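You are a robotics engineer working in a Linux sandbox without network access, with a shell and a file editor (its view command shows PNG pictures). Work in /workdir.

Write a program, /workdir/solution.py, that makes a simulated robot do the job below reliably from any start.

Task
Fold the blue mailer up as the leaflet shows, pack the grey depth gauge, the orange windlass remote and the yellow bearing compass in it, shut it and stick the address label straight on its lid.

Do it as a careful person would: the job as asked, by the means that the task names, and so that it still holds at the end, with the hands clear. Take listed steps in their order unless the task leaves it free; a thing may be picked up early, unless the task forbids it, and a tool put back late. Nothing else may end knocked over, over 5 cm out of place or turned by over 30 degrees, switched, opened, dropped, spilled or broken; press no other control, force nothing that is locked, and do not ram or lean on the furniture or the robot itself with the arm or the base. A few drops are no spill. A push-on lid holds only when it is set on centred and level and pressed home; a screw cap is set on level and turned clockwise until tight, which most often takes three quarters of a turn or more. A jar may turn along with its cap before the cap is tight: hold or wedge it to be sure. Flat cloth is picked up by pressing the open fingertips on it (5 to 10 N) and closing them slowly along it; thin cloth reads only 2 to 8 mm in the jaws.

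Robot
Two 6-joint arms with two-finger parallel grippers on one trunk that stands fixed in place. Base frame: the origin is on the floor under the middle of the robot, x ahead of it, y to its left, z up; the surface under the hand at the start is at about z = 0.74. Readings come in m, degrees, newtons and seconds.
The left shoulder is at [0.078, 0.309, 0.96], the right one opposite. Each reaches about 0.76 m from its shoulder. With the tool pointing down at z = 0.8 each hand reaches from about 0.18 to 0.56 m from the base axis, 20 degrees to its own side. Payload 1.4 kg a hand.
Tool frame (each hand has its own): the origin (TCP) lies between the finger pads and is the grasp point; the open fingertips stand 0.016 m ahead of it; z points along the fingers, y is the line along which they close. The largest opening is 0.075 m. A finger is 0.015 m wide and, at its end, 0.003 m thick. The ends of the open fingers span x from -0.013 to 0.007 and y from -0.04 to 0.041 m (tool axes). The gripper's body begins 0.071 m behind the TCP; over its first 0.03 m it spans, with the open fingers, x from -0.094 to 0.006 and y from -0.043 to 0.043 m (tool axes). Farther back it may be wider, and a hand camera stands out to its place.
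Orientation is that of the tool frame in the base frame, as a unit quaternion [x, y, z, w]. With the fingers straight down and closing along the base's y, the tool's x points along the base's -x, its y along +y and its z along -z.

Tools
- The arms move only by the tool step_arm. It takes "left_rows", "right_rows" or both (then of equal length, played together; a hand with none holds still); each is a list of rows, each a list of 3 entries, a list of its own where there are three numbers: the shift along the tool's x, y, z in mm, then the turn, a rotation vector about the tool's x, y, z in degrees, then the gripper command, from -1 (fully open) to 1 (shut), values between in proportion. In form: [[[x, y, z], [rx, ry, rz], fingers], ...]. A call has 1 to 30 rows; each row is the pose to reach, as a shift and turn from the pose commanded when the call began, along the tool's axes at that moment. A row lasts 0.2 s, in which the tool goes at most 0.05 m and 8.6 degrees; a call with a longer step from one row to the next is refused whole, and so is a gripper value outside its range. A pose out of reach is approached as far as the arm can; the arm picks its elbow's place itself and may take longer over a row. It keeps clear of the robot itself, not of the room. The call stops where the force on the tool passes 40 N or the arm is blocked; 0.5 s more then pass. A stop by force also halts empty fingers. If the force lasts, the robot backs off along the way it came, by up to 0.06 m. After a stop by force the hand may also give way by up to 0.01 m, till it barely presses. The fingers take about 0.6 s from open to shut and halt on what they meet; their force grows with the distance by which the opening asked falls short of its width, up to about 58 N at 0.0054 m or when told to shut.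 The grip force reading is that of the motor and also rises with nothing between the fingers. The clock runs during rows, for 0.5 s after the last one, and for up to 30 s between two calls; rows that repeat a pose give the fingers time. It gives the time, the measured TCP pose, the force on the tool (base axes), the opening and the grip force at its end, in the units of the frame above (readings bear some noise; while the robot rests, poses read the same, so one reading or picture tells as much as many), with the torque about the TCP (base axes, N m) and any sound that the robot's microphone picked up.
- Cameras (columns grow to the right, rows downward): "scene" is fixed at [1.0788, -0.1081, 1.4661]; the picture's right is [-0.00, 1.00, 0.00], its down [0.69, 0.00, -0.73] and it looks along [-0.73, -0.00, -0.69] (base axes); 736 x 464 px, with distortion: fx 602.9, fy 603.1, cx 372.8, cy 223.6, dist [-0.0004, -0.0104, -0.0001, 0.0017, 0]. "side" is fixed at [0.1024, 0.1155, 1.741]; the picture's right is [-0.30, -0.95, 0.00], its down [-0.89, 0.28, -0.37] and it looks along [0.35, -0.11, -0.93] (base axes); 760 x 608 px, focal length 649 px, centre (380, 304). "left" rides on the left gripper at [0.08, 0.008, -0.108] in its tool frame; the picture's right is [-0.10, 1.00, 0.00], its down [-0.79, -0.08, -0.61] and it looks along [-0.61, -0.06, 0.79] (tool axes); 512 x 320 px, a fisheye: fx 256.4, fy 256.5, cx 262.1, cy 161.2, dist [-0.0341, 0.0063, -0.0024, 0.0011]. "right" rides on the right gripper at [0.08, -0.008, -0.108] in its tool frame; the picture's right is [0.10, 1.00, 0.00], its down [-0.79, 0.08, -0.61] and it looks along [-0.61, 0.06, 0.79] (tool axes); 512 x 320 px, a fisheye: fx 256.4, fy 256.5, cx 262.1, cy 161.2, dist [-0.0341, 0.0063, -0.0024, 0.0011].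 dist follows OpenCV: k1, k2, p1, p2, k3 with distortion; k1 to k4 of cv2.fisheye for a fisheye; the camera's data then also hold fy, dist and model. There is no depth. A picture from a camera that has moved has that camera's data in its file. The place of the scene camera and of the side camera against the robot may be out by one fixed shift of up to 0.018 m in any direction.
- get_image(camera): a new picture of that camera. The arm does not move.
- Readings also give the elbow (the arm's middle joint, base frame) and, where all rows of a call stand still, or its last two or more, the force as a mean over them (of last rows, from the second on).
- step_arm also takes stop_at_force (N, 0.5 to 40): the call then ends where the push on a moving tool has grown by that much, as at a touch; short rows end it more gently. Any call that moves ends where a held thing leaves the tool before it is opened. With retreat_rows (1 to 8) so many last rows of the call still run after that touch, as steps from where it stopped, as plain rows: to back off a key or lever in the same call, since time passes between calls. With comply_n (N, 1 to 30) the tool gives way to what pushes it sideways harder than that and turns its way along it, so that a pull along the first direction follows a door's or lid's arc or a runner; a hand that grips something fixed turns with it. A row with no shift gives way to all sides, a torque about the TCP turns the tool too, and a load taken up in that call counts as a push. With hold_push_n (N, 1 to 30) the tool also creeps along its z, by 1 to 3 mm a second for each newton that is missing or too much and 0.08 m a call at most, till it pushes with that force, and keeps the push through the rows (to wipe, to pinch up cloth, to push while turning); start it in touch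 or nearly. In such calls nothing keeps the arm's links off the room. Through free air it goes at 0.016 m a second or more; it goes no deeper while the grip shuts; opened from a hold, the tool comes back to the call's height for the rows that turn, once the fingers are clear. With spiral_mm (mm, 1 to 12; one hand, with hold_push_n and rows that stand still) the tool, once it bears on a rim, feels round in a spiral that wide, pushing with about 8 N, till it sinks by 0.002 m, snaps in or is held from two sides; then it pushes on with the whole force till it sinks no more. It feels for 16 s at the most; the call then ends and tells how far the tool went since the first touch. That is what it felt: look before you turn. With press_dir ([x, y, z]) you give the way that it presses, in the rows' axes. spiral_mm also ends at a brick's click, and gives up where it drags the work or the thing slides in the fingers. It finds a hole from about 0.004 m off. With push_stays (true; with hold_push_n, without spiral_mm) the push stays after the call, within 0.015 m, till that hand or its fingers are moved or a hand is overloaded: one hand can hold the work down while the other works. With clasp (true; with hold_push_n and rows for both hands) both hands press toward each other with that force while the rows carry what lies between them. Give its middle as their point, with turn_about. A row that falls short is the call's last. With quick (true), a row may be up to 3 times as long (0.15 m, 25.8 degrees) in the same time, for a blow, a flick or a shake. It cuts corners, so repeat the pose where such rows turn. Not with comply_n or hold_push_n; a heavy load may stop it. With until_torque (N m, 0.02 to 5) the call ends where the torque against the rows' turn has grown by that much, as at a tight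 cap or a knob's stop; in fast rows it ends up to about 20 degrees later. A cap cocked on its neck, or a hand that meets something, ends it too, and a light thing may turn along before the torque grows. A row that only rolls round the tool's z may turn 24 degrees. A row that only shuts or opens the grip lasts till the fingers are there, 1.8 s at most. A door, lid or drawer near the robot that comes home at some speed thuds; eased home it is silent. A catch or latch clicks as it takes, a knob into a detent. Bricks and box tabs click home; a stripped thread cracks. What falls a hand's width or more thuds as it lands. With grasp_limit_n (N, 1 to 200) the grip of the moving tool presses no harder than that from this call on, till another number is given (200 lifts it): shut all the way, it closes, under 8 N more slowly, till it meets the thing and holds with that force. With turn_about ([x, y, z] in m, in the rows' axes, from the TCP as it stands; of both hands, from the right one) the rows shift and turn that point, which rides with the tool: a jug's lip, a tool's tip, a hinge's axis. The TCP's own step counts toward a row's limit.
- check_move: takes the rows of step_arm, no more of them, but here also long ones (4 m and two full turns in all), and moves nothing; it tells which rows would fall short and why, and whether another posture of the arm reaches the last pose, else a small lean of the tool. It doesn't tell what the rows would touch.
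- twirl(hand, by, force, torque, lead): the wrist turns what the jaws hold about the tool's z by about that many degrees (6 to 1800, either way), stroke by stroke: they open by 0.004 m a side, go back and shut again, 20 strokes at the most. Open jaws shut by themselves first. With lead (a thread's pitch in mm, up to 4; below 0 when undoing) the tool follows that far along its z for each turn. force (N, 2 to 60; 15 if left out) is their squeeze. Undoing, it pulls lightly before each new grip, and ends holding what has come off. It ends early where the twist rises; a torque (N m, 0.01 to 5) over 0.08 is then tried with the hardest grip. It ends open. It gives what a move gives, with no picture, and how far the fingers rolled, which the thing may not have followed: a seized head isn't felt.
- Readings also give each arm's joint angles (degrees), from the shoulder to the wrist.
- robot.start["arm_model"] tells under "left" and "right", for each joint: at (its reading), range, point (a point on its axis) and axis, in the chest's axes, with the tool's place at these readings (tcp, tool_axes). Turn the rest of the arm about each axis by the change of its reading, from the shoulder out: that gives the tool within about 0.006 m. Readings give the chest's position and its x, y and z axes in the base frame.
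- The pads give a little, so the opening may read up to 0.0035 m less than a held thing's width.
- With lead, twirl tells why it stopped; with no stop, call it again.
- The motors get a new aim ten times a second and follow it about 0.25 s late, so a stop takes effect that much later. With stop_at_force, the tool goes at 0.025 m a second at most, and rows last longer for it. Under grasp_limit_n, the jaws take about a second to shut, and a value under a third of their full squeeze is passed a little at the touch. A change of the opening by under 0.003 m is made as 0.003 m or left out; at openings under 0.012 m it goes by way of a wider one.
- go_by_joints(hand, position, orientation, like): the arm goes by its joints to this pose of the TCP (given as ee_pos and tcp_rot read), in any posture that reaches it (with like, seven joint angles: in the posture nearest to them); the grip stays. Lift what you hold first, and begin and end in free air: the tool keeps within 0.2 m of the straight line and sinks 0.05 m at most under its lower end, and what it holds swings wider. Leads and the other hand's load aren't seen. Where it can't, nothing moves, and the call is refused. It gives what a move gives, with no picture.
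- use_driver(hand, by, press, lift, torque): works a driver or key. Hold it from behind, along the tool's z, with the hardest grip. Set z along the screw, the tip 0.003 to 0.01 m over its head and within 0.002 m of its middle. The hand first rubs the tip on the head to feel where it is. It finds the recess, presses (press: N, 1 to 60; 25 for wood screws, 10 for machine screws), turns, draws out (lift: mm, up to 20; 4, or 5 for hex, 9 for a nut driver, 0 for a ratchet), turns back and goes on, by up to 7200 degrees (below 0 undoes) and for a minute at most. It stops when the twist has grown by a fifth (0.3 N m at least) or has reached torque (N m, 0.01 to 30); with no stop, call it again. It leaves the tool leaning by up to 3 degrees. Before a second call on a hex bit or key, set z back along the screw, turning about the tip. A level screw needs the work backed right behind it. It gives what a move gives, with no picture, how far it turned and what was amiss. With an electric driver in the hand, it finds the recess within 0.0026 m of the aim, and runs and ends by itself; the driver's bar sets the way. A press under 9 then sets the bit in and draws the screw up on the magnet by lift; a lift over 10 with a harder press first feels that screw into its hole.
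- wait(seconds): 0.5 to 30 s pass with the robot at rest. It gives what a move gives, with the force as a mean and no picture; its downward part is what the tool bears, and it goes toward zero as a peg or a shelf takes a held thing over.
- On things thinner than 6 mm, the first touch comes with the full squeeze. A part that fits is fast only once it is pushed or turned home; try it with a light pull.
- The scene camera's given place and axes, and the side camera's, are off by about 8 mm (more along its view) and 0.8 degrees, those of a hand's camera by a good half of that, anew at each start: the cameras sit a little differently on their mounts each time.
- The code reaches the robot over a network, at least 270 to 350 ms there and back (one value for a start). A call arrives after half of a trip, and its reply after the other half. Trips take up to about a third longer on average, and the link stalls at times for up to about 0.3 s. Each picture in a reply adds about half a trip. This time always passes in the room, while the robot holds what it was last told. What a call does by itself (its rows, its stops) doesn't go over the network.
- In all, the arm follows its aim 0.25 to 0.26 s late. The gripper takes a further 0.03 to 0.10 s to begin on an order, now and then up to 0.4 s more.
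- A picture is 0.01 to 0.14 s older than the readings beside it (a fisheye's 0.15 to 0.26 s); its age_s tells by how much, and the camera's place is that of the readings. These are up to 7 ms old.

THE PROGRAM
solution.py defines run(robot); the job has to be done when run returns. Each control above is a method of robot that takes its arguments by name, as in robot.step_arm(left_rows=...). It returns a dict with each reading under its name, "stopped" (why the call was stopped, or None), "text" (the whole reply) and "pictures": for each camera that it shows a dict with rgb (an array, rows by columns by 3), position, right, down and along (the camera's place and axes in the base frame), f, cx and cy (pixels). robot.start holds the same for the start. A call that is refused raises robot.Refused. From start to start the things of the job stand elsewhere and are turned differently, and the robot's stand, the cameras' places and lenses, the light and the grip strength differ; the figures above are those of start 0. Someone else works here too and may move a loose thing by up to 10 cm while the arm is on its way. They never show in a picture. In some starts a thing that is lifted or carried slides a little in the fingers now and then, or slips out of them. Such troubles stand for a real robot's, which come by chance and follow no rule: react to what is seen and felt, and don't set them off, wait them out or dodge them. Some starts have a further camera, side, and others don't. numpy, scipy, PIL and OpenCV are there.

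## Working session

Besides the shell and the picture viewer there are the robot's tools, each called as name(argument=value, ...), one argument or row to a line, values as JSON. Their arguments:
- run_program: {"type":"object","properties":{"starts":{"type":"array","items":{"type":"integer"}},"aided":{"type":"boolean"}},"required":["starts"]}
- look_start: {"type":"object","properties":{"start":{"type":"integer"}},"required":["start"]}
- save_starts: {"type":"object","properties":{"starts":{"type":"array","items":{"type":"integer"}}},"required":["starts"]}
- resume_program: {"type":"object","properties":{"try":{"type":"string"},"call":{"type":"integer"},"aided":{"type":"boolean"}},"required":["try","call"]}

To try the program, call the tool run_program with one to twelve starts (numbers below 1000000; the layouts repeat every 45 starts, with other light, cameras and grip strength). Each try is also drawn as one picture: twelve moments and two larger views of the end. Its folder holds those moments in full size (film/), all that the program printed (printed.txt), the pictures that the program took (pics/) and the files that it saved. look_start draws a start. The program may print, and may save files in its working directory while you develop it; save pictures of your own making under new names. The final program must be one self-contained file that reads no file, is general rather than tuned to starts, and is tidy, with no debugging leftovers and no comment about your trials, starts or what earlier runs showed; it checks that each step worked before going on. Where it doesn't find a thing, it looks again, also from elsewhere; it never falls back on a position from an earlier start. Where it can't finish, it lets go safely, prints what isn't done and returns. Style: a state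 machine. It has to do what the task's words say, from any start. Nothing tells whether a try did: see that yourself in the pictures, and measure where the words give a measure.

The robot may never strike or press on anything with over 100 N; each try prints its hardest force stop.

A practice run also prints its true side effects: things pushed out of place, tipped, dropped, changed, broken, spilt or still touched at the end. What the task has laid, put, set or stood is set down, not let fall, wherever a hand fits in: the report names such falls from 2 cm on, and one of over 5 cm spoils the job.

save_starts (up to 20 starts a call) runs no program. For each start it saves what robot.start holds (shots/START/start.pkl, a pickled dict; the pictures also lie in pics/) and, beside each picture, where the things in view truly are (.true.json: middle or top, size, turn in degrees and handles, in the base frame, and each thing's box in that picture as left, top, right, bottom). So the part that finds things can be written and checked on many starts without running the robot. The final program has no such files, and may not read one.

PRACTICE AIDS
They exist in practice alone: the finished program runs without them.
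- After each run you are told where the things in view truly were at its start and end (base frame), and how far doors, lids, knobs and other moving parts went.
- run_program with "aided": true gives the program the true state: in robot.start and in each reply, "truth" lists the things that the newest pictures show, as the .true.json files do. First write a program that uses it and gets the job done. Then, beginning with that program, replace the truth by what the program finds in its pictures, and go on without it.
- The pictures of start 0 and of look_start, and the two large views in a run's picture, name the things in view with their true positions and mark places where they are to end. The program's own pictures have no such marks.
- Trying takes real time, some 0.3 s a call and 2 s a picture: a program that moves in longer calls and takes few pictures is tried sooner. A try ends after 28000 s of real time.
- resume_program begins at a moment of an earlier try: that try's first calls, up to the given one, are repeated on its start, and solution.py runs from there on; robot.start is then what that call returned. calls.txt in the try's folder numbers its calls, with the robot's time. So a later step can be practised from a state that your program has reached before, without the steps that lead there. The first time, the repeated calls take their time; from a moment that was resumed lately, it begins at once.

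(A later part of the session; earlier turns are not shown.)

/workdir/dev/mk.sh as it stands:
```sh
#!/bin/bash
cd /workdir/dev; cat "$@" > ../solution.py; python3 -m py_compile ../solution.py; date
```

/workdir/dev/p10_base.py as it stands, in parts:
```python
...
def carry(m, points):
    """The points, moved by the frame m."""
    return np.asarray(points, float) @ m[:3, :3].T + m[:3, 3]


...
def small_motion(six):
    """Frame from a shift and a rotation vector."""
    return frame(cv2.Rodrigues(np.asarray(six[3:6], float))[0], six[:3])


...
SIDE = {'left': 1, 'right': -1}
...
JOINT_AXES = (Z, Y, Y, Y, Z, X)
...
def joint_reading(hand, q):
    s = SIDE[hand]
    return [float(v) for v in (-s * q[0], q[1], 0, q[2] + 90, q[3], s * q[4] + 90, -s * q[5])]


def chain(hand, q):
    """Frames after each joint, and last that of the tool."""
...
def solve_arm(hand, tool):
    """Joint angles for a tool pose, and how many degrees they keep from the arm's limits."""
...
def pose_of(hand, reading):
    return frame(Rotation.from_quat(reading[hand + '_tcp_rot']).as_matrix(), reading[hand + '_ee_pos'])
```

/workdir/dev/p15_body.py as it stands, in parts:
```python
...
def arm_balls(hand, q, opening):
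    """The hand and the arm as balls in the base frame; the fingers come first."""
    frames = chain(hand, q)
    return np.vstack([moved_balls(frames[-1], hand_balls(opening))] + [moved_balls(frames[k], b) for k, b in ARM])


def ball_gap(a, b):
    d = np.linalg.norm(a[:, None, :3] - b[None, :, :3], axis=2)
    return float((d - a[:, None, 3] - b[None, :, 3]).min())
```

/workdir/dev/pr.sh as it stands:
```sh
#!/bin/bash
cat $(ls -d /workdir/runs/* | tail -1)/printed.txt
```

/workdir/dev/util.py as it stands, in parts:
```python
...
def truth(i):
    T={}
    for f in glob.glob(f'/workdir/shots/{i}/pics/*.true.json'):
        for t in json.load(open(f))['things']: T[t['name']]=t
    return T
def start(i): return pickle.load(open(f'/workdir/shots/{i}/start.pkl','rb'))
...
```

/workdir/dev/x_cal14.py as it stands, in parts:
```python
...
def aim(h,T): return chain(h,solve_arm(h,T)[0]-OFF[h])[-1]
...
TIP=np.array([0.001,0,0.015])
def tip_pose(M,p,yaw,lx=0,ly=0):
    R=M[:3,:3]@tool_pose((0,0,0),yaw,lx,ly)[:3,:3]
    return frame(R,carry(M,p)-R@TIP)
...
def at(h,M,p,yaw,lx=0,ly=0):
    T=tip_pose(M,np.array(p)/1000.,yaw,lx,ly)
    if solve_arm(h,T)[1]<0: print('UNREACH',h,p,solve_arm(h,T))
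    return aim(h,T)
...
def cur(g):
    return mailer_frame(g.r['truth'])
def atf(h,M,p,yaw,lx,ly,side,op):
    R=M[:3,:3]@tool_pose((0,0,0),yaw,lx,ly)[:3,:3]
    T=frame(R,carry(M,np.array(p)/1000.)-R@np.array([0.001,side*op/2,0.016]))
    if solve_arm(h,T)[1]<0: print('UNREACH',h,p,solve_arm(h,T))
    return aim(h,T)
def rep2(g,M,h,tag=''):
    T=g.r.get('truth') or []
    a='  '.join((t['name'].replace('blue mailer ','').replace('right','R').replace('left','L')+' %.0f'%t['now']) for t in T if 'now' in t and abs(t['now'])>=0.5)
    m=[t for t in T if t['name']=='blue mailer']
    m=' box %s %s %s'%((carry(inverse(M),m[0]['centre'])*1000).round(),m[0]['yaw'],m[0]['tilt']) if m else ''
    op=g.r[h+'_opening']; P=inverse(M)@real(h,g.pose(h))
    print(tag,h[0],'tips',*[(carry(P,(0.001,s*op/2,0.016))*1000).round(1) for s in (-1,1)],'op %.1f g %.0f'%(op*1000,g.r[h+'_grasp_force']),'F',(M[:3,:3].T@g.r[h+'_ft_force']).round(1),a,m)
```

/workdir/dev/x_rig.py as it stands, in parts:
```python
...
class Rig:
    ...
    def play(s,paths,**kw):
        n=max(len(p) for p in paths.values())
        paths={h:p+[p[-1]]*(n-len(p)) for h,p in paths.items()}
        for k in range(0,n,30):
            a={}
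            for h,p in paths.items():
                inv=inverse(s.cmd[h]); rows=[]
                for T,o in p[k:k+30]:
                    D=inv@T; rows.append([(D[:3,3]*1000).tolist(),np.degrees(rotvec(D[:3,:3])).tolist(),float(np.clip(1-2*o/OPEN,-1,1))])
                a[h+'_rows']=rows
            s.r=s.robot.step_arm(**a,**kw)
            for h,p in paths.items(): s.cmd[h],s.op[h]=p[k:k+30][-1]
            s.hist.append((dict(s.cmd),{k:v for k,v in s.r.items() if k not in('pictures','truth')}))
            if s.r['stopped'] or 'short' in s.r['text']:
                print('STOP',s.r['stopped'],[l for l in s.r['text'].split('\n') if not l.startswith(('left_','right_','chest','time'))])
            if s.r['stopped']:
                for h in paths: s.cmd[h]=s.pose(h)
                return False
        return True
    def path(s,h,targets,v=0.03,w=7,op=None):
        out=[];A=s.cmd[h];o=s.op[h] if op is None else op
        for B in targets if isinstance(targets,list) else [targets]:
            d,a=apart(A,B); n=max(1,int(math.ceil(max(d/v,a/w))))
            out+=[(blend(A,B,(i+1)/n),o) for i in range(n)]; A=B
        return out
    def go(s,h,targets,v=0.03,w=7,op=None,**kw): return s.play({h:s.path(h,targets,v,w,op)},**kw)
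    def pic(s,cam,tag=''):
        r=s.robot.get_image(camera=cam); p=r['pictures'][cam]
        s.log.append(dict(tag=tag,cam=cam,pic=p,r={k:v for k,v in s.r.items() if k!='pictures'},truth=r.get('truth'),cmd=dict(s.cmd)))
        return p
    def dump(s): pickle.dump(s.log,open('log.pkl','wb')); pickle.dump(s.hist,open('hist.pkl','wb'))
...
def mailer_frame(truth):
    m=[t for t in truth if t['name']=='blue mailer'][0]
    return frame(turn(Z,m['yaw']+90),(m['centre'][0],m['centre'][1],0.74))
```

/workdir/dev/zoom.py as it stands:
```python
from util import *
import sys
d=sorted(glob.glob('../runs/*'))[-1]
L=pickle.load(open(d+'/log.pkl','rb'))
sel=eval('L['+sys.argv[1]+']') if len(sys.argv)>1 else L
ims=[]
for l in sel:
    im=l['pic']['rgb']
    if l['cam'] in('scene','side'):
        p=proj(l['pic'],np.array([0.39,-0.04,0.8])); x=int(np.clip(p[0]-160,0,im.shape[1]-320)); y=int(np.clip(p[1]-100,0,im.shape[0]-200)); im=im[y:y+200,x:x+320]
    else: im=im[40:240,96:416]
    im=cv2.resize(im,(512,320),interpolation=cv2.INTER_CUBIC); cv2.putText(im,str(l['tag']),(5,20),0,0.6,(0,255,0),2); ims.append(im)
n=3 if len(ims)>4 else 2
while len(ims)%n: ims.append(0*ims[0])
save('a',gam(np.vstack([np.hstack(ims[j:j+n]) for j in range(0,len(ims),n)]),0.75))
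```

run_program(
  starts=[14],
  aided=true,
)

```text
start 14: the program ran to its end; ended at 103 s after 44 calls; force stops 0; side effects: ml box front is still touched; picture: runs/014_start14/film.png
truly, at the start (base frame, m): blue mailer middle [0.394, -0.033, 0.741], turned -76.0 degrees; grey depth gauge middle [0.628, 0.269, 0.758], turned -97.0 degrees; blue mailer inside top [0.397, -0.032, 0.743], turned -76.0 degrees; orange windlass remote middle [0.538, 0.275, 0.758], turned -90.0 degrees; yellow bearing compass middle [0.454, 0.281, 0.758], turned -94.0 degrees; address label middle [0.533, -0.335, 0.815], turned -53.0 degrees; blue mailer front wall middle [0.302, -0.057, 0.741], turned to 0.0 degrees (shut 90.0, open 0.0); blue mailer right front ear middle [0.334, -0.18, 0.741], turned to -0.0 degrees (shut 90.0, open 0.0); blue mailer right outer wall middle [0.427, -0.166, 0.741], turned to 0.0 degrees (shut 90.0, open 0.0); blue mailer right wall top middle [0.436, -0.202, 0.741], turned to 0.0 degrees (shut 90.0, open 0.0); blue mailer right inner wall middle [0.445, -0.237, 0.741], turned to 0.0 degrees (shut 90.0, open 0.0); blue mailer left front ear middle [0.271, 0.067, 0.741], turned to -0.0 degrees (shut 90.0, open 0.0); blue mailer right back ear middle [0.516, -0.134, 0.741], turned to 0.0 degrees (shut 90.0, open 0.0); blue mailer back wall middle [0.486, -0.01, 0.741], turned to -0.0 degrees (shut 90.0, open 0.0); blue mailer left outer wall middle [0.36, 0.099, 0.741], turned to 0.0 degrees (shut 90.0, open 0.0); blue mailer left wall top middle [0.351, 0.135, 0.741], turned to 0.0 degrees (shut 90.0, open 0.0)
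truly, at the end (base frame, m): blue mailer middle [0.457, -0.013, 0.743], turned -65.0 degrees; grey depth gauge middle [0.639, 0.295, 0.758], turned -93.0 degrees; blue mailer inside top [0.461, -0.011, 0.744], turned -65.0 degrees; orange windlass remote middle [0.549, 0.295, 0.758], turned -86.0 degrees; yellow bearing compass middle [0.465, 0.295, 0.758], turned -90.0 degrees; address label middle [0.533, -0.335, 0.815], turned -53.0 degrees; blue mailer front wall middle [0.371, -0.052, 0.744], turned to 5.4 degrees (shut 90.0, open 0.0); blue mailer right front ear middle [0.425, -0.168, 0.744], turned to 0.2 degrees (shut 90.0, open 0.0); blue mailer right outer wall middle [0.514, -0.137, 0.743], turned to 0.3 degrees (shut 90.0, open 0.0); blue mailer left front ear middle [0.319, 0.064, 0.744], turned to 0.1 degrees (shut 90.0, open 0.0); blue mailer right wall top middle [0.53, -0.171, 0.743], turned to -0.0 degrees (shut 90.0, open 0.0); blue mailer left outer wall middle [0.4, 0.112, 0.743], turned to 0.2 degrees (shut 90.0, open 0.0); blue mailer back wall middle [0.544, 0.027, 0.743], turned to -1.2 degrees (shut 90.0, open 0.0); blue mailer right inner wall middle [0.545, -0.204, 0.743], turned to -0.0 degrees (shut 90.0, open 0.0); blue mailer right back ear middle [0.595, -0.09, 0.743], turned to 0.0 degrees (shut 90.0, open 0.0); blue mailer left wall top middle [0.385, 0.145, 0.743], turned to -0.2 degrees (shut 90.0, open 0.0)
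truly, parts that move: blue mailer front wall turns from 90 (shut) to 0 (open) degrees: 0 at the start, 0 to 32.6 on the way, 5.4 at the end; blue mailer right front ear turns from 90 (shut) to 0 (open) degrees: -0 at the start, -0 to 0.2 on the way, 0.2 at the end; blue mailer right outer wall turns from 90 (shut) to 0 (open) degrees: 0 at the start, 0 to 0.3 on the way, 0.3 at the end; blue mailer right wall top turns from 90 (shut) to 0 (open) degrees: 0 at the start, 0 to 0 on the way, -0 at the end; blue mailer right inner wall turns from 90 (shut) to 0 (open) degrees: 0 at the start, 0 to 0 on the way, -0 at the end; blue mailer left front ear turns from 90 (shut) to 0 (open) degrees: -0 at the start, -0 to 0.1 on the way, 0.1 at the end; blue mailer right back ear turns from 90 (shut) to 0 (open) degrees: 0 at the start, 0 to 0 on the way, 0 at the end; blue mailer back wall turns from 90 (shut) to 0 (open) degrees: -0 at the start, -1.2 to -0 on the way, -1.2 at the end
ox [29. -1.  2.] -70.0 0
60 r tips [-80.2 -39.7  20.2] [-80.2 -39.7  20.2] op 0.0 g 45 F [-0.5 -0.7  0.1] front wall 10  box [30. -1.  2.] -70.0 0
open r tips [-41.5 -39.1  21.2] [-116.3  -39.2   19.5] op 74.9 g 0 F [-0.7 -0.  -0.7] front wall 10  box [30. -1.  2.] -70.0 0
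wait r tips [-41.5 -39.2  20.9] [-116.4  -39.3   19.3] op 74.9 g 0 F [-1.1 -0.4  0.1] front wall 10  box [30. -1.  2.] -70.0 0
shut r tips [-80.2 -39.6  19.1] [-80.2 -39.6  19.1] op 0.0 g 45 F [-0.1  0.5 -0.2] front wall 10  box [30. -1.  2.] -70.0 0
90 r tips [-56.3 -37.8  13.7] [-56.3 -37.8  13.7] op 0.0 g 45 F [-1.6 -0.8  0. ] front wall 10  box [30. -1.  2.] -70.0 0
open r tips [-32.8 -38.    3.2] [-97.3 -37.6  41.3] op 74.9 g 0 F [-1.1  1.   2.4] front wall 10  box [30. -1.  2.] -70.0 0
wait r tips [-32.7 -38.1   3.2] [-97.3 -37.7  41.2] op 74.9 g 0 F [-0.9  0.3  2.7] front wall 10  box [30. -1.  2.] -70.0 0
shut r tips [-57.6 -37.3  13.9] [-57.6 -37.3  13.9] op 0.0 g 42 F [ 0.9 -0.4  0.6] front wall 10  box [30. -1.  2.] -70.0 0
STOP None ['right hand out of reach, approached as far as the arm can: row 4 (row 4: joint 4 at its end (1 is at the shoulder); short by 0.005 m and 4.0 degrees)', "right joints allow a turn about the tool's z of: [0.0, -40.0]"]
105 r tips [-43.7 -33.8   5.7] [-43.7 -33.8   5.7] op 0.0 g 42 F [-3.4 -0.4  1.1] front wall 10  box [30. -1.  2.] -70.0 0
open r tips [-11.  -30.6   1.9] [-75.  -29.2  38.4] op 73.7 g 0 F [-8.5 -2.6  8.1] front wall 10  box [35. -0.  1.] -69.0 0
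wait r tips [-10.9 -30.6   1.9] [-74.8 -29.1  38.5] op 73.7 g 0 F [-6.9 -2.2  8.8] front wall 10  box [35.  1.  1.] -69.0 0
shut r tips [-44.3 -33.5   7.2] [-44.3 -33.5   7.2] op 0.0 g 41 F [-0.5  0.1  0.8] front wall 10  box [33. -1.  2.] -69.0 0
UNREACH right [-45.     -40.      40.4711] (array([ 36.8543,  66.4704, -38.5468,  90.0905,  11.1977, -69.9475]), -2.0905020533518126)
STOP None ['right hand out of reach, approached as far as the arm can: row 2 (row 2: joint 4 at its end (1 is at the shoulder); short by 0.003 m and 3.0 degrees)', "right joints allow a turn about the tool's z of: [0.0, -40.0]"]
120 r tips [-47.8 -35.1   6. ] [-47.8 -35.1   6. ] op 0.0 g 41 F [0.6 0.7 0. ] front wall 10  box [33. -1.  2.] -69.0 0
open r tips [ -6.8 -31.6   1.9] [-72.  -29.1  38. ] op 74.5 g 0 F [-5.5 -3.   9.4] front wall 5  back wall -1  box [66.  4.  3.] -65.0 1
wait r tips [ -6.6 -31.5   1.9] [-71.7 -29.3  38. ] op 74.5 g 0 F [-4.9 -1.1  8.9] front wall 5  back wall -1  box [66.  4.  3.] -65.0 1
```

```bash
cd /workdir/dev; ./pr.sh | head -22; python3 zoom.py 1:
```

```text
0.064 r tips [-71.3 -40.9   2.6] [-135.1  -40.6    0.4] op 63.8 g 0 F [-1.6 -0.4  2. ]   box [0. 0. 2.] -76.0 0
press r tips [-71.4 -40.5   0.9] [-135.1  -40.3   -1.4] op 63.8 g 0 F [-7.   0.9 20.1]   box [0. 0. 2.] -76.0 0
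2.5 r tips [-71.3 -40.4   0.8] [-134.8  -40.4   -0.9] op 63.5 g 7 F [-7.3  0.8 20.5]   box [0. 0. 2.] -76.0 0
-5 r tips [-71.3 -40.9   0.8] [-134.5  -40.7    6.8] op 63.5 g 7 F [-6.   2.4 17.7] front wall 7  box [0. 0. 2.] -76.0 0
-15 r tips [-71.3 -40.9   0.5] [-132.4  -40.7   17.9] op 63.5 g 7 F [-3.5  1.5 15.8] front wall 17  box [0. 0. 1.] -76.0 0
-22 r tips [-71.6 -41.    0.4] [-130.   -41.    25.3] op 63.5 g 7 F [-2.2  1.1 14.8] front wall 24  box [0. 0. 1.] -76.0 0
-30 r tips [-71.7 -41.5   0.7] [-125.5  -41.3   33.6] op 63.1 g 5 F [-0.5  2.3 13.5] front wall 33  box [0. 0. 1.] -76.0 0
open r tips [-72.8 -42.3   3. ] [-136.7  -42.    42.1] op 74.9 g 0 F [0.6 0.  3.2] front wall 11  box [0. 0. 2.] -76.0 0
up r tips [-67.8 -41.1  66.9] [-132.5  -41.1  104.8] op 74.9 g 0 F [-0.2 -0.4 -0.1] front wall 11  box [0. 0. 2.] -76.0 0
STOP None ["right hand out of reach, approached as far as the arm can: row 8 (row 8: the arm would meet the robot's body; short by 0.003 m and 2.0 degrees)", "right joints allow a turn about the tool's z of: [180.0, -10.0]"]
STOP None ["right hand out of reach, approached as far as the arm can: row 2 (row 2: the arm would meet the robot's body; short by 0.007 m and 0.0 degrees)", "right joints allow a turn about the tool's z of: [170.0, 0.0]"]
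pre r tips [-135.3  -40.1   50.8] [-172.8  -39.9   37. ] op 39.9 g 0 F [ 0.2 -0.1  0. ] front wall 11  box [0. 0. 2.] -76.0 0
in r tips [-99.6 -43.   20.4] [-136.9  -42.8    6.3] op 39.9 g 0 F [-0.9 -0.1  0.3] front wall 11  box [0. 0. 2.] -76.0 0
40 r tips [-80.9 -43.6  23.3] [-118.3  -43.5    9.3] op 39.9 g 0 F [-0.2 -0.6  0.1] front wall 11  box [12. -1.  2.] -74.0 0
shut r tips [-99.6 -44.7  16.3] [-99.6 -44.7  16.3] op 0.0 g 45 F [-0.  -0.6 -0.4] front wall 10  box [29. -1.  2.] -70.0 0
60 r tips [-80.2 -39.7  20.2] [-80.2 -39.7  20.2] op 0.0 g 45 F [-0.5 -0.7  0.1] front wall 10  box [30. -1.  2.] -70.0 0
open r tips [-41.5 -39.1  21.2] [-116.3  -39.2   19.5] op 74.9 g 0 F [-0.7 -0.  -0.7] front wall 10  box [30. -1.  2.] -70.0 0
wait r tips [-41.5 -39.2  20.9] [-116.4  -39.3   19.3] op 74.9 g 0 F [-1.1 -0.4  0.1] front wall 10  box [30. -1.  2.] -70.0 0
shut r tips [-80.2 -39.6  19.1] [-80.2 -39.6  19.1] op 0.0 g 45 F [-0.1  0.5 -0.2] front wall 10  box [30. -1.  2.] -70.0 0
90 r tips [-56.3 -37.8  13.7] [-56.3 -37.8  13.7] op 0.0 g 45 F [-1.6 -0.8  0. ] front wall 10  box [30. -1.  2.] -70.0 0
open r tips [-32.8 -38.    3.2] [-97.3 -37.6  41.3] op 74.9 g 0 F [-1.1  1.   2.4] front wall 10  box [30. -1.  2.] -70.0 0
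wait r tips [-32.7 -38.1   3.2] [-97.3 -37.7  41.2] op 74.9 g 0 F [-0.9  0.3  2.7] front wall 10  box [30. -1.  2.] -70.0 0
```

View /workdir/v/a.png

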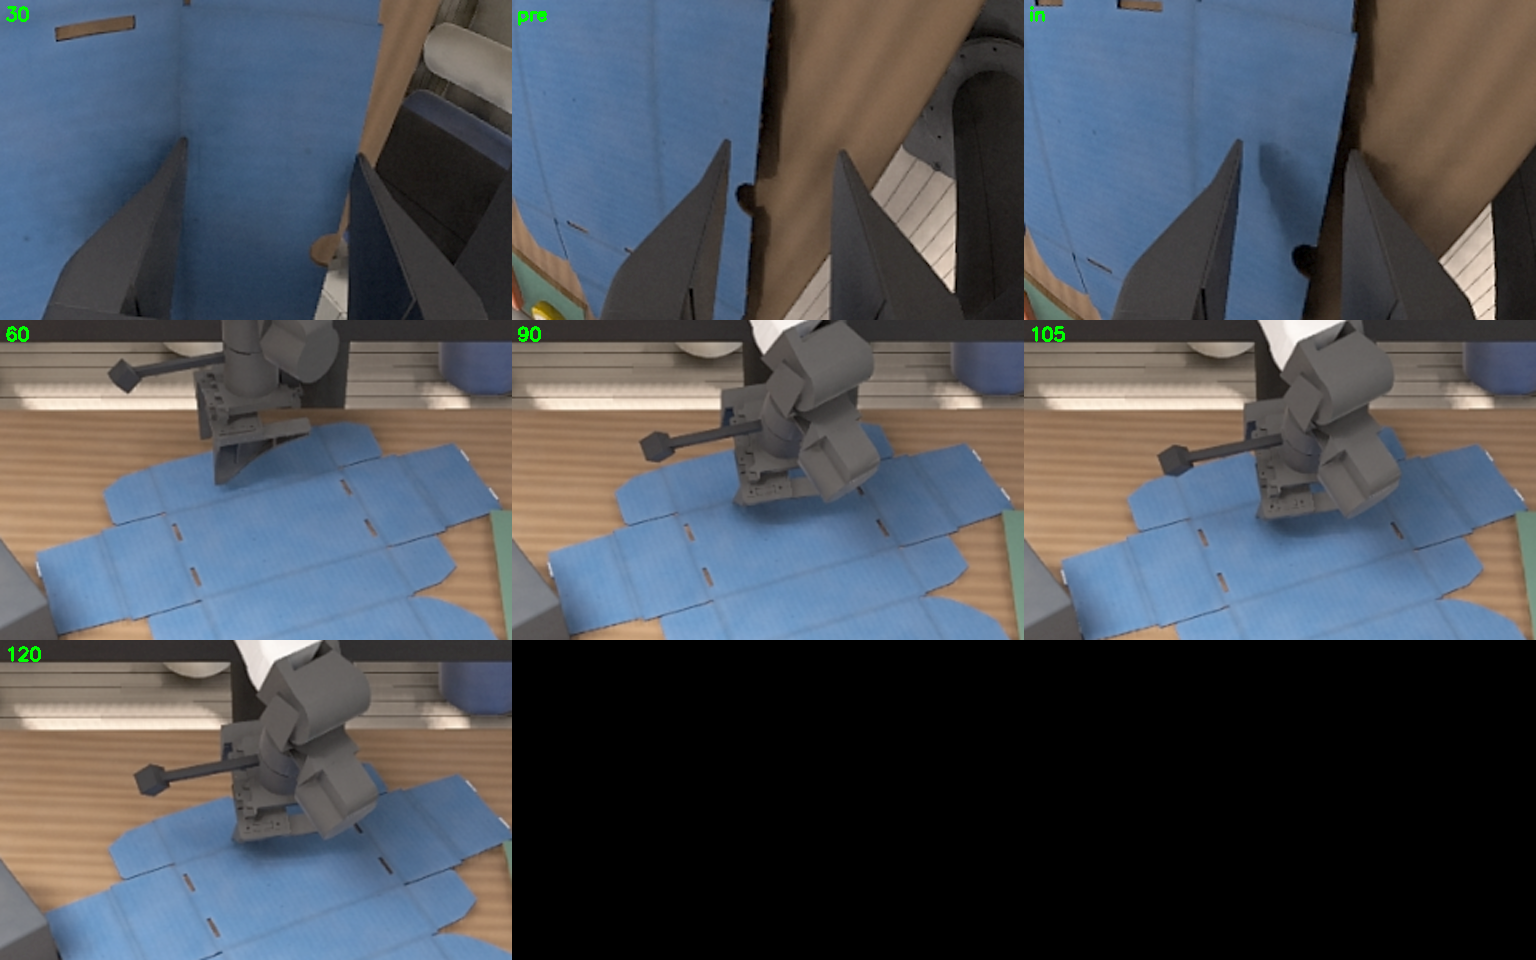

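```bash
cd /workdir/dev; cat > stiff.py <<'EOF'
from util import *
exec(open('p10_base.py').read())
H=pickle.load(open('../runs/014_start14/hist.pkl','rb'))
h='right'; R=[]
for cmd,r in H[:14]:
    qc=solve_arm(h,cmd[h])[0]; P=pose_of(h,r); qm=solve_arm(h,P)[0]; fr=chain(h,qm)
    F=np.array(r[h+'_ft_force']); Mo=np.array(r[h+'_moment'])
    tau=np.array([(np.cross(P[:3,3]-fr[j][:3,3],F)+Mo)@(fr[j][:3,:3]@JOINT_AXES[j]) for j in range(6)])
    print((qm-qc).round(2),tau.round(2)); R.append((np.radians(qm-qc),tau))
R=np.array(R)
for j in range(6):
    A=np.c_[R[:,0,j],np.ones(len(R))]; k=np.linalg.lstsq(A,R[:,1,j],rcond=None)[0]; print(j,k,(A@k-R[:,1,j]).std())
EOF
python3 stiff.py; cat ../runs/014_start14/calls.txt | cut -c1-100 | head -20
```

```text
[-0.32 -0.07 -0.14 -0.17 -0.06  0.39] [-0.29 -0.26 -0.39 -0.16 -0.19 -0.07]
[ 0.11 -0.26  0.07 -0.17 -0.2   0.49] [0.24 0.19 0.14 0.01 0.16 0.02]
[-0.06 -1.31 -0.2   1.15 -0.08  0.5 ] [-0.24 -2.24 -0.99  0.36 -0.22 -0.  ]
[ 0.3  -1.45  0.37  1.64  0.11  0.56] [ 0.11 -0.31  0.31  0.37  0.    0.05]
[ 0.83 -4.1  -0.62  5.84 -0.77  1.06] [ 1.31 -5.35 -1.37  1.13 -0.23  0.22]
[ 0.98 -3.71 -1.25  6.76 -0.92  1.07] [ 1.37 -5.64 -1.49  1.04 -0.41  0.2 ]
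[ 1.05 -4.   -0.73  6.08 -1.21  1.22] [ 1.76 -5.25 -1.69  0.96 -0.    0.13]
[ 1.02 -3.97 -1.07  6.67 -1.2   0.92] [ 1.16 -5.04 -1.73  1.1  -0.08  0.1 ]
[ 0.8  -4.15 -0.81  6.65 -0.86  0.5 ] [ 0.81 -4.94 -1.74  1.18 -0.1   0.13]
[ 0.58 -4.27 -0.55  6.64 -0.66  0.26] [ 0.96 -4.91 -2.01  1.05  0.13  0.06]
[ 0.22 -0.48 -0.01  2.16 -0.15  0.06] [-0.08 -1.19 -0.59  0.19 -0.07  0.03]
[ 0.07  0.31  0.41 -0.23 -0.2  -0.02] [-0.07  0.07  0.11  0.06 -0.04 -0.  ]
[-20.93  -3.9  -20.73  36.37  30.17 -11.7 ] [-0.19  0.12  0.05  0.01 -0.06 -0.04]
[-18.76 -14.32 -17.6   43.84  29.68  -9.51] [-0.06 -0.   -0.   -0.   -0.01 -0.  ]
0 [2.2918 0.583 ] 0.6242483747315826
1 [ 5.0932 -2.1923] 2.4054150680937703
2 [-2.5264 -0.948 ] 0.7621550104292456
3 [-0.4924  0.5978] 0.4880073686784303
4 [ 0.1017 -0.0866] 0.14063690468466886
5 [0.5512 0.0698] 0.0747243862971567
1 0.2 s get_image
2 4.1 s step_arm
3 5.5 s step_arm
4 6.8 s step_arm
5 8.0 s step_arm
6 9.8 s step_arm
7 11.5 s step_arm
8 13.3 s step_arm
9 15.3 s step_arm
10 17.2 s step_arm
11 19.2 s step_arm
12 19.5 s get_image
13 21.0 s step_arm
14 22.4 s step_arm
15 24.8 s step_arm
16 26.1 s step_arm
17 26.4 s get_image
18 28.4 s step_arm
19 28.7 s get_image
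20 30.6 s step_arm
```

```bash
cd /workdir/dev; python3 - <<'EOF'
s=open('x_rig.py').read()
s=s.replace("        for k in range(0,n,30):\n","        s.check(paths,n)\n        for k in range(0,n,30):\n",1)
s=s.replace("    def path(s,","""    def check(s,paths,n):
        m=99;gap=9;slab=9
        for i in range(n):
            B={}
            for h in SIDE:
                T,o=paths[h][i] if h in paths else (s.cmd[h],s.op[h])
                q,mm=solve_arm(h,T); B[h]=arm_balls(h,q,o)
                if h in paths:
                    m=min(m,mm); b=B[h][:80]
                    slab=min(slab,(np.linalg.norm(np.maximum(abs(b[:,:3]-(0.0325,0,0.84))-(0.1325,0.43,0.025),0),axis=1)-b[:,3]).min())
            gap=min(gap,ball_gap(B['left'],B['right']))
        if m<1 or gap<0.01 or slab<0.01: print('CHECK',list(paths),'ik %.0f gap %.0f slab %.0f'%(m,gap*1000,slab*1000),[paths[h][-1][0][:3,3] for h in paths])
    def path(s,""",1)
open('x_rig.py','w').write(s)
EOF
cat >> x_cal14.py <<'EOF'
KP=np.array([80,80,80,10,10,10.])
def push(h,T,F,p=None):
    q=solve_arm(h,T)[0]; fr=chain(h,q); p=carry(T,TIP) if p is None else p
    tau=np.array([np.cross(p-fr[j][:3,3],F)@(fr[j][:3,:3]@JOINT_AXES[j]) for j in range(6)])
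    return chain(h,q+np.degrees(tau/KP))[-1]
def ang(g,name): return [t for t in g.r['truth'] if t['name'].endswith(name)][0]['now']
EOF
cat > dry.py <<'EOF'
import sys,pickle,numpy as np
sys.path.insert(0,'/workdir')
import solution as S
from util import start,truth
from scipy.spatial.transform import Rotation as Rot
class Fake:
    Refused=Exception
    def __init__(s,i):
        s.start=start(i); s.start['truth']=list(truth(i).values()); s.r=dict(s.start,stopped=None,text='')
    def step_arm(s,left_rows=None,right_rows=None,**k):
        s.r=dict(s.r)
        for h,rows in (('left',left_rows),('right',right_rows)):
            if rows:
                p,r,g=rows[-1]; T=S.pose_of(h,s.r)@S.small_motion(np.r_[np.array(p)/1000,np.radians(r)])
                s.r[h+'_ee_pos']=T[:3,3]; s.r[h+'_tcp_rot']=Rot.from_matrix(T[:3,:3]).as_quat(); s.r[h+'_opening']=(1-g)/2*0.075; s.r[h+'_joint angles']=S.joint_reading(h,S.solve_arm(h,T)[0])
        s.r['time']+=0.85+0.2*len(left_rows or right_rows)
        return s.r
    def wait(s,seconds): return s.r
    def get_image(s,camera): return dict(pictures=s.start['pictures'],truth=s.start['truth'])
f=Fake(int(sys.argv[1])); import os; os.chdir('/tmp'); S.run(f); print('time',f.r['time'])
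EOF
cat > e9.py <<'EOF'
def run(robot):
    g=Rig(robot); h='right'
    g.pic('side')
    M=cur(g); v0=-10; du=-6
    Lo=(-90,-25,0)
    g.go('left',at('left',M,(50,v0+10,100),*Lo),op=0)
    g.go(h,atf(h,M,(-140+du,v0,40),90,0,0,0,0),op=0.0)
    g.go('left',at('left',M,(50,v0+10,10),*Lo),op=0)
    g.go('left',push('left',at('left',M,(50,v0+10,3),*Lo),np.array([0,0,-15.])),v=0.005,w=2)
    v0=-25
    def arc(th,r,F):
        a=np.radians(th); d=np.array([-np.cos(a),0,np.sin(a)])
        return push(h,atf(h,M,np.array([-61.5+du-2,v0,0])+r*d,90,0,0,0,0),M[:3,:3]@(-F*d))
    g.go(h,atf(h,M,(-138+du,v0,10),90,0,0,0,0))
    g.go(h,atf(h,M,(-138+du,v0,-2),90,0,0,0,0),v=0.005); rep2(g,M,h,'down')
    g.go(h,arc(-1,66.5,6),v=0.004); rep2(g,M,h,'edge'); g.pic(h,'edge')
    g.go(h,[arc(t,66.5,6) for t in np.arange(0,21,2)]); rep2(g,M,h,20)
    g.go(h,[arc(t,66.5,5) for t in np.arange(24,51,4)]); rep2(g,M,h,50); g.pic(h,'50')
    g.go(h,[arc(t,r,F) for t,r,F in ((55,64,3),(60,58,1),(60,50,0))]); rep2(g,M,h,60)
    for top in (60,90,110,130):
        g.go(h,[arc(t,50,0) for t in np.arange(50,top+1,10)]); rep2(g,M,h,top)
        g.go(h,[arc(t,50,0) for t in np.arange(top,9,-10)]); rep2(g,M,h,'back')
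        g.r=robot.wait(seconds=5); rep2(g,M,h,'wait')
    g.pic('scene','end')
    g.dump()
EOF
./mk.sh p10_base.py p15_body.py p20_model.py x_rig.py x_cal14.py e9.py; python3 dry.py 14 | grep -E "CHECK|UNREACH|time"
```

```text
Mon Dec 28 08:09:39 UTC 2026
CHECK ['left'] ik 13 gap -45 slab 136 [array([ 0.441 , -0.0403,  0.8634])]
CHECK ['right'] ik 18 gap -60 slab 29 [array([ 0.2581, -0.068 ,  0.7993])]
CHECK ['left'] ik 19 gap -19 slab 180 [array([ 0.4416, -0.0411,  0.7735])]
CHECK ['left'] ik 23 gap -39 slab 161 [array([ 0.3976, -0.0201,  0.7024])]
CHECK ['right'] ik 51 gap -38 slab 30 [array([ 0.2643, -0.082 ,  0.7694])]
CHECK ['right'] ik 51 gap -28 slab 33 [array([ 0.2644, -0.0819,  0.7575])]
CHECK ['right'] ik 51 gap -44 slab 36 [array([ 0.3106, -0.056 ,  0.7705])]
CHECK ['right'] ik 54 gap -62 slab 67 [array([ 0.309 , -0.0587,  0.7896])]
CHECK ['right'] ik 55 gap -71 slab 64 [array([ 0.3099, -0.0649,  0.808 ])]
CHECK ['right'] ik 50 gap -61 slab 78 [array([ 0.3126, -0.0704,  0.8034])]
CHECK ['right'] ik 51 gap -57 slab 75 [array([ 0.3126, -0.0704,  0.8034])]
CHECK ['right'] ik 51 gap -58 slab 58 [array([ 0.2891, -0.0759,  0.7685])]
CHECK ['right'] ik 47 gap -68 slab 66 [array([ 0.337 , -0.0644,  0.8105])]
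CHECK ['right'] ik 47 gap -68 slab 58 [array([ 0.2891, -0.0759,  0.7685])]
CHECK ['right'] ik 45 gap -68 slab 66 [array([ 0.3537, -0.0602,  0.8078])]
CHECK ['right'] ik 45 gap -68 slab 58 [array([ 0.2891, -0.0759,  0.7685])]
CHECK ['right'] ik 45 gap -68 slab 66 [array([ 0.3685, -0.0564,  0.7994])]
CHECK ['right'] ik 45 gap -68 slab 58 [array([ 0.2891, -0.0759,  0.7685])]
time 47.5
```

```bash
cd /workdir/dev; cat > srch.py <<'EOF'
from util import *
exec(''.join(open(f).read() for f in 'p10_base.py p15_body.py p20_model.py x_rig.py x_cal14.py'.split()))
M=mailer_frame(list(truth(14).values())); h='right'; du=-6; v0=-35
rng=np.random.default_rng(0)
def arc(th,r,F,o):
    a=np.radians(th); d=np.array([-np.cos(a),0,np.sin(a)])
    return push(h,atf(h,M,np.array([-61.5+du-2,v0,0])+r*d,*o,0,0),M[:3,:3]@(-F*d))
for o in ((90,0,0),(90,0,25),(90,0,-25),(90,15,25)):
    R=[arm_balls(h,solve_arm(h,arc(*a,o))[0],0) for a in ((0,66,6),(50,66,5),(90,50,0),(130,50,0))]
    out=[]
    for k in range(1500):
        p=(50,20,3); ori=(rng.uniform(-180,90),rng.uniform(-35,35),rng.uniform(-35,35))
        T=tip_pose(M,np.array(p)/1000,*ori)
        if T[2,2]>-0.8: continue
        gp=9
        for P in (aim('left',T),push('left',aim('left',T),np.array([0,0,-12.]))):
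            q,m=solve_arm('left',P); gp=min(gp,m/1000,*[ball_gap(arm_balls('left',q,0),r) for r in R]) if m<3 else min(gp,*[ball_gap(arm_balls('left',q,0),r) for r in R])
        out.append((round(gp*1000),np.round(ori)))
    print(o,sorted(out,key=lambda a:-a[0])[:4])
EOF
python3 srch.py
```

```text
(90, 0, 0) [(47, array([ 70., -18.,  31.])), (44, array([ 75., -26.,  26.])), (42, array([ 72., -22.,  27.])), (36, array([ 76., -22.,  23.]))]
(90, 0, 25) [(6, array([ 62., -12.,  32.])), (5, array([ 60., -14.,  31.])), (5, array([42., -1., 33.])), (2, array([ 78., -21.,  29.]))]
(90, 0, -25) [(76, array([-24.,  33.,   7.])), (70, array([-50.,  34.,  -8.])), (67, array([-21.,  31.,   1.])), (66, array([-15.,  31.,  12.]))]
(90, 15, 25) [(41, array([ 59., -13.,  31.])), (38, array([ 63., -13.,  28.])), (37, array([ 66., -16.,  25.])), (37, array([ 72., -15.,  29.]))]
```

```bash
cd /workdir/dev; python3 - <<'EOF'
s=open('e9.py').read()
s=s.replace("Lo=(-90,-25,0)","Lo=(-24,30,7)").replace("90,0,0,0,0)","90,10,-20,0,0)").replace("v0=-25","v0=-35").replace("v0=-10;","v0=10;").replace("(-140+du,v0,40)","(-140+du,-35,40)")
s=s.replace("    g.go('left',at('left',M,(50,v0+10,100),*Lo),op=0)\n    g.go(h,atf(h,M,(-140+du,-35,40),90,10,-20,0,0),op=0.0)\n","    g.go(h,atf(h,M,(-140+du,-35,40),90,10,-20,0,0),op=0.0)\n    g.go('left',at('left',M,(50,v0+10,100),*Lo),op=0)\n")
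s=s.replace("(-138+du,v0,-2)","(-138+du,v0,0)").replace("arc(-1,66.5,6)","arc(0,66.5,6)")
open('e9.py','w').write(s)
EOF
./mk.sh p10_base.py p15_body.py p20_model.py x_rig.py x_cal14.py e9.py; python3 dry.py 14 | grep -E "CHECK|UNREACH|time"
```

```text
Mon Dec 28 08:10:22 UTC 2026
time 47.1
```

run_program(
  starts=[14],
  aided=true,
)

```text
start 14: the program ran to its end; ended at 72 s after 26 calls; force stops 0; side effects: ml box back is still touched; picture: runs/015_start14/film.png
truly, at the start (base frame, m): blue mailer middle [0.394, -0.033, 0.741], turned -76.0 degrees; grey depth gauge middle [0.628, 0.269, 0.758], turned -97.0 degrees; blue mailer inside top [0.397, -0.032, 0.743], turned -76.0 degrees; orange windlass remote middle [0.538, 0.275, 0.758], turned -90.0 degrees; yellow bearing compass middle [0.454, 0.281, 0.758], turned -94.0 degrees; address label middle [0.533, -0.335, 0.815], turned -53.0 degrees; blue mailer front wall middle [0.302, -0.057, 0.741], turned to 0.0 degrees (shut 90.0, open 0.0); blue mailer right front ear middle [0.334, -0.18, 0.741], turned to -0.0 degrees (shut 90.0, open 0.0); blue mailer right outer wall middle [0.427, -0.166, 0.741], turned to 0.0 degrees (shut 90.0, open 0.0); blue mailer right wall top middle [0.436, -0.202, 0.741], turned to 0.0 degrees (shut 90.0, open 0.0); blue mailer right inner wall middle [0.445, -0.237, 0.741], turned to 0.0 degrees (shut 90.0, open 0.0); blue mailer left front ear middle [0.271, 0.067, 0.741], turned to -0.0 degrees (shut 90.0, open 0.0); blue mailer right back ear middle [0.516, -0.134, 0.741], turned to 0.0 degrees (shut 90.0, open 0.0); blue mailer back wall middle [0.486, -0.01, 0.741], turned to -0.0 degrees (shut 90.0, open 0.0); blue mailer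 left outer wall middle [0.36, 0.099, 0.741], turned to 0.0 degrees (shut 90.0, open 0.0); blue mailer left wall top middle [0.351, 0.135, 0.741], turned to 0.0 degrees (shut 90.0, open 0.0)
truly, at the end (base frame, m): blue mailer middle [0.395, -0.034, 0.742], turned -75.0 degrees; grey depth gauge middle [0.628, 0.269, 0.758], turned -97.0 degrees; blue mailer inside top [0.398, -0.033, 0.743], turned -75.0 degrees; orange windlass remote middle [0.538, 0.275, 0.758], turned -90.0 degrees; yellow bearing compass middle [0.454, 0.281, 0.758], turned -94.0 degrees; address label middle [0.533, -0.335, 0.815], turned -53.0 degrees; blue mailer back wall middle [0.487, -0.009, 0.741], turned to 0.0 degrees (shut 90.0, open 0.0); blue mailer front wall middle [0.303, -0.058, 0.742], turned to 0.7 degrees (shut 90.0, open 0.0); blue mailer right front ear middle [0.336, -0.181, 0.742], turned to -0.0 degrees (shut 90.0, open 0.0); blue mailer left back ear middle [0.453, 0.114, 0.742], turned to 0.0 degrees (shut 90.0, open 0.0); blue mailer lid middle [0.577, 0.014, 0.741], turned to 0.0 degrees (shut 90.0, open 0.0); blue mailer left outer wall middle [0.36, 0.099, 0.742], turned to 0.2 degrees (shut 90.0, open 0.0); blue mailer right outer wall middle [0.429, -0.166, 0.742], turned to 0.1 degrees (shut 90.0, open 0.0); blue mailer left lid wing middle [0.548, 0.128, 0.742], turned to 0.0 degrees (shut 90.0, open 0.0); blue mailer right back ear middle [0.518, -0.133, 0.742], turned to 0.0 degrees (shut 90.0, open 0.0); blue mailer left wall top middle [0.351, 0.135, 0.742], turned to -0.0 degrees (shut 90.0, open 0.0)
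truly, parts that move: blue mailer front wall turns from 90 (shut) to 0 (open) degrees: 0 at the start, 0 to 1.2 on the way, 0.7 at the end; blue mailer right front ear turns from 90 (shut) to 0 (open) degrees: -0 at the start, -0 to -0 on the way, -0 at the end; blue mailer right outer wall turns from 90 (shut) to 0 (open) degrees: 0 at the start, 0 to 0.6 on the way, 0.1 at the end; blue mailer right wall top turns from 90 (shut) to 0 (open) degrees: 0 at the start, 0 to 0 on the way, -0 at the end; blue mailer right inner wall turns from 90 (shut) to 0 (open) degrees: 0 at the start, 0 to 0 on the way, 0 at the end; blue mailer left front ear turns from 90 (shut) to 0 (open) degrees: -0 at the start, -0 to -0 on the way, -0 at the end; blue mailer right back ear turns from 90 (shut) to 0 (open) degrees: 0 at the start, 0 to 0 on the way, 0 at the end; blue mailer back wall turns from 90 (shut) to 0 (open) degrees: -0 at the start, -0 to 3.9 on the way, 0 at the end
down r tips [-142.5  -34.4    2.9] [-142.5  -34.4    2.9] op 0.0 g 45 F [-1.7 -2.2  6.9]   box [0. 0. 2.] -76.0 0
edge r tips [-133.2  -37.     4.1] [-133.2  -37.     4.1] op 0.0 g 46 F [-5.7 -1.   0.9]   box [0. 0. 2.] -76.0 0
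20 r tips [-131.5  -38.1   18.6] [-131.5  -38.1   18.6] op 0.0 g 45 F [-4.2  0.2 -0.4] back wall 4  front wall 1  L outer wall 1  R outer wall 1  box [ 1. -1.  6.] -75.0 4
50 r tips [-101.8  -35.    49.1] [-101.8  -35.    49.1] op 0.0 g 46 F [ 0.1  0.4 -0.3] front wall 1  box [ 1. -1.  2.] -75.0 0
60 r tips [-95.9 -36.   44.3] [-95.9 -36.   44.3] op 0.0 g 45 F [-0.5  0.2  0.3] front wall 1  box [ 1. -1.  2.] -75.0 0
60 r tips [-94.5 -35.1  44.1] [-94.5 -35.1  44.1] op 0.0 g 45 F [-0.4 -0.4 -0.5] front wall 1  box [ 1. -1.  2.] -75.0 0
back r tips [-117.   -34.1   10.3] [-117.   -34.1   10.3] op 0.0 g 46 F [-0.4 -0.2  1. ] front wall 1  box [ 1. -1.  2.] -75.0 0
wait r tips [-117.3  -34.    10.3] [-117.3  -34.    10.3] op 0.0 g 46 F [ 0.9 -0.1  0.3] front wall 1  box [ 1. -1.  2.] -75.0 0
90 r tips [-69.2 -35.7  50.4] [-69.2 -35.7  50.4] op 0.0 g 46 F [-1.9 -0.9  0.4] front wall 1  box [ 1. -1.  2.] -75.0 0
back r tips [-117.8  -35.4    9.3] [-117.8  -35.4    9.3] op 0.0 g 45 F [-0.3  0.2  0.3] front wall 1  box [ 1. -1.  2.] -75.0 0
wait r tips [-117.9  -35.4    9.2] [-117.9  -35.4    9.2] op 0.0 g 46 F [ 0.2  0.4 -1. ] front wall 1  box [ 1. -1.  2.] -75.0 0
110 r tips [-53.2 -34.6  47.7] [-53.2 -34.6  47.7] op 0.0 g 46 F [-0.5 -0.4 -1. ] front wall 1  box [ 1. -1.  2.] -75.0 0
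back r tips [-117.5  -34.    10.9] [-117.5  -34.    10.9] op 0.0 g 45 F [-0.3 -0.5  0.2] front wall 1  box [ 1. -1.  2.] -75.0 0
wait r tips [-117.7  -34.    10.8] [-117.7  -34.    10.8] op 0.0 g 45 F [ 0.3 -0.4  0.1] front wall 1  box [ 1. -1.  2.] -75.0 0
130 r tips [-38.5 -34.9  39.3] [-38.5 -34.9  39.3] op 0.0 g 45 F [-0.4 -0.3  0.3] front wall 1  box [ 1. -1.  2.] -75.0 0
back r tips [-117.8  -34.1   10.5] [-117.8  -34.1   10.5] op 0.0 g 46 F [-0.9  0.   0.1] front wall 1  box [ 1. -1.  2.] -75.0 0
wait r tips [-117.9  -34.1   10.5] [-117.9  -34.1   10.5] op 0.0 g 45 F [-0.6 -0.9 -0.5] front wall 1  box [ 1. -1.  2.] -75.0 0
```

```bash
cd /workdir/dev; sed -i 's/(50,v0+10,/(0,v0+10,/g' e9.py; ./mk.sh p10_base.py p15_body.py p20_model.py x_rig.py x_cal14.py e9.py; python3 dry.py 14 | grep -E "CHECK|UNREACH|time"
```

```text
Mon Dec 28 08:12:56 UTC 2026
time 46.9
```

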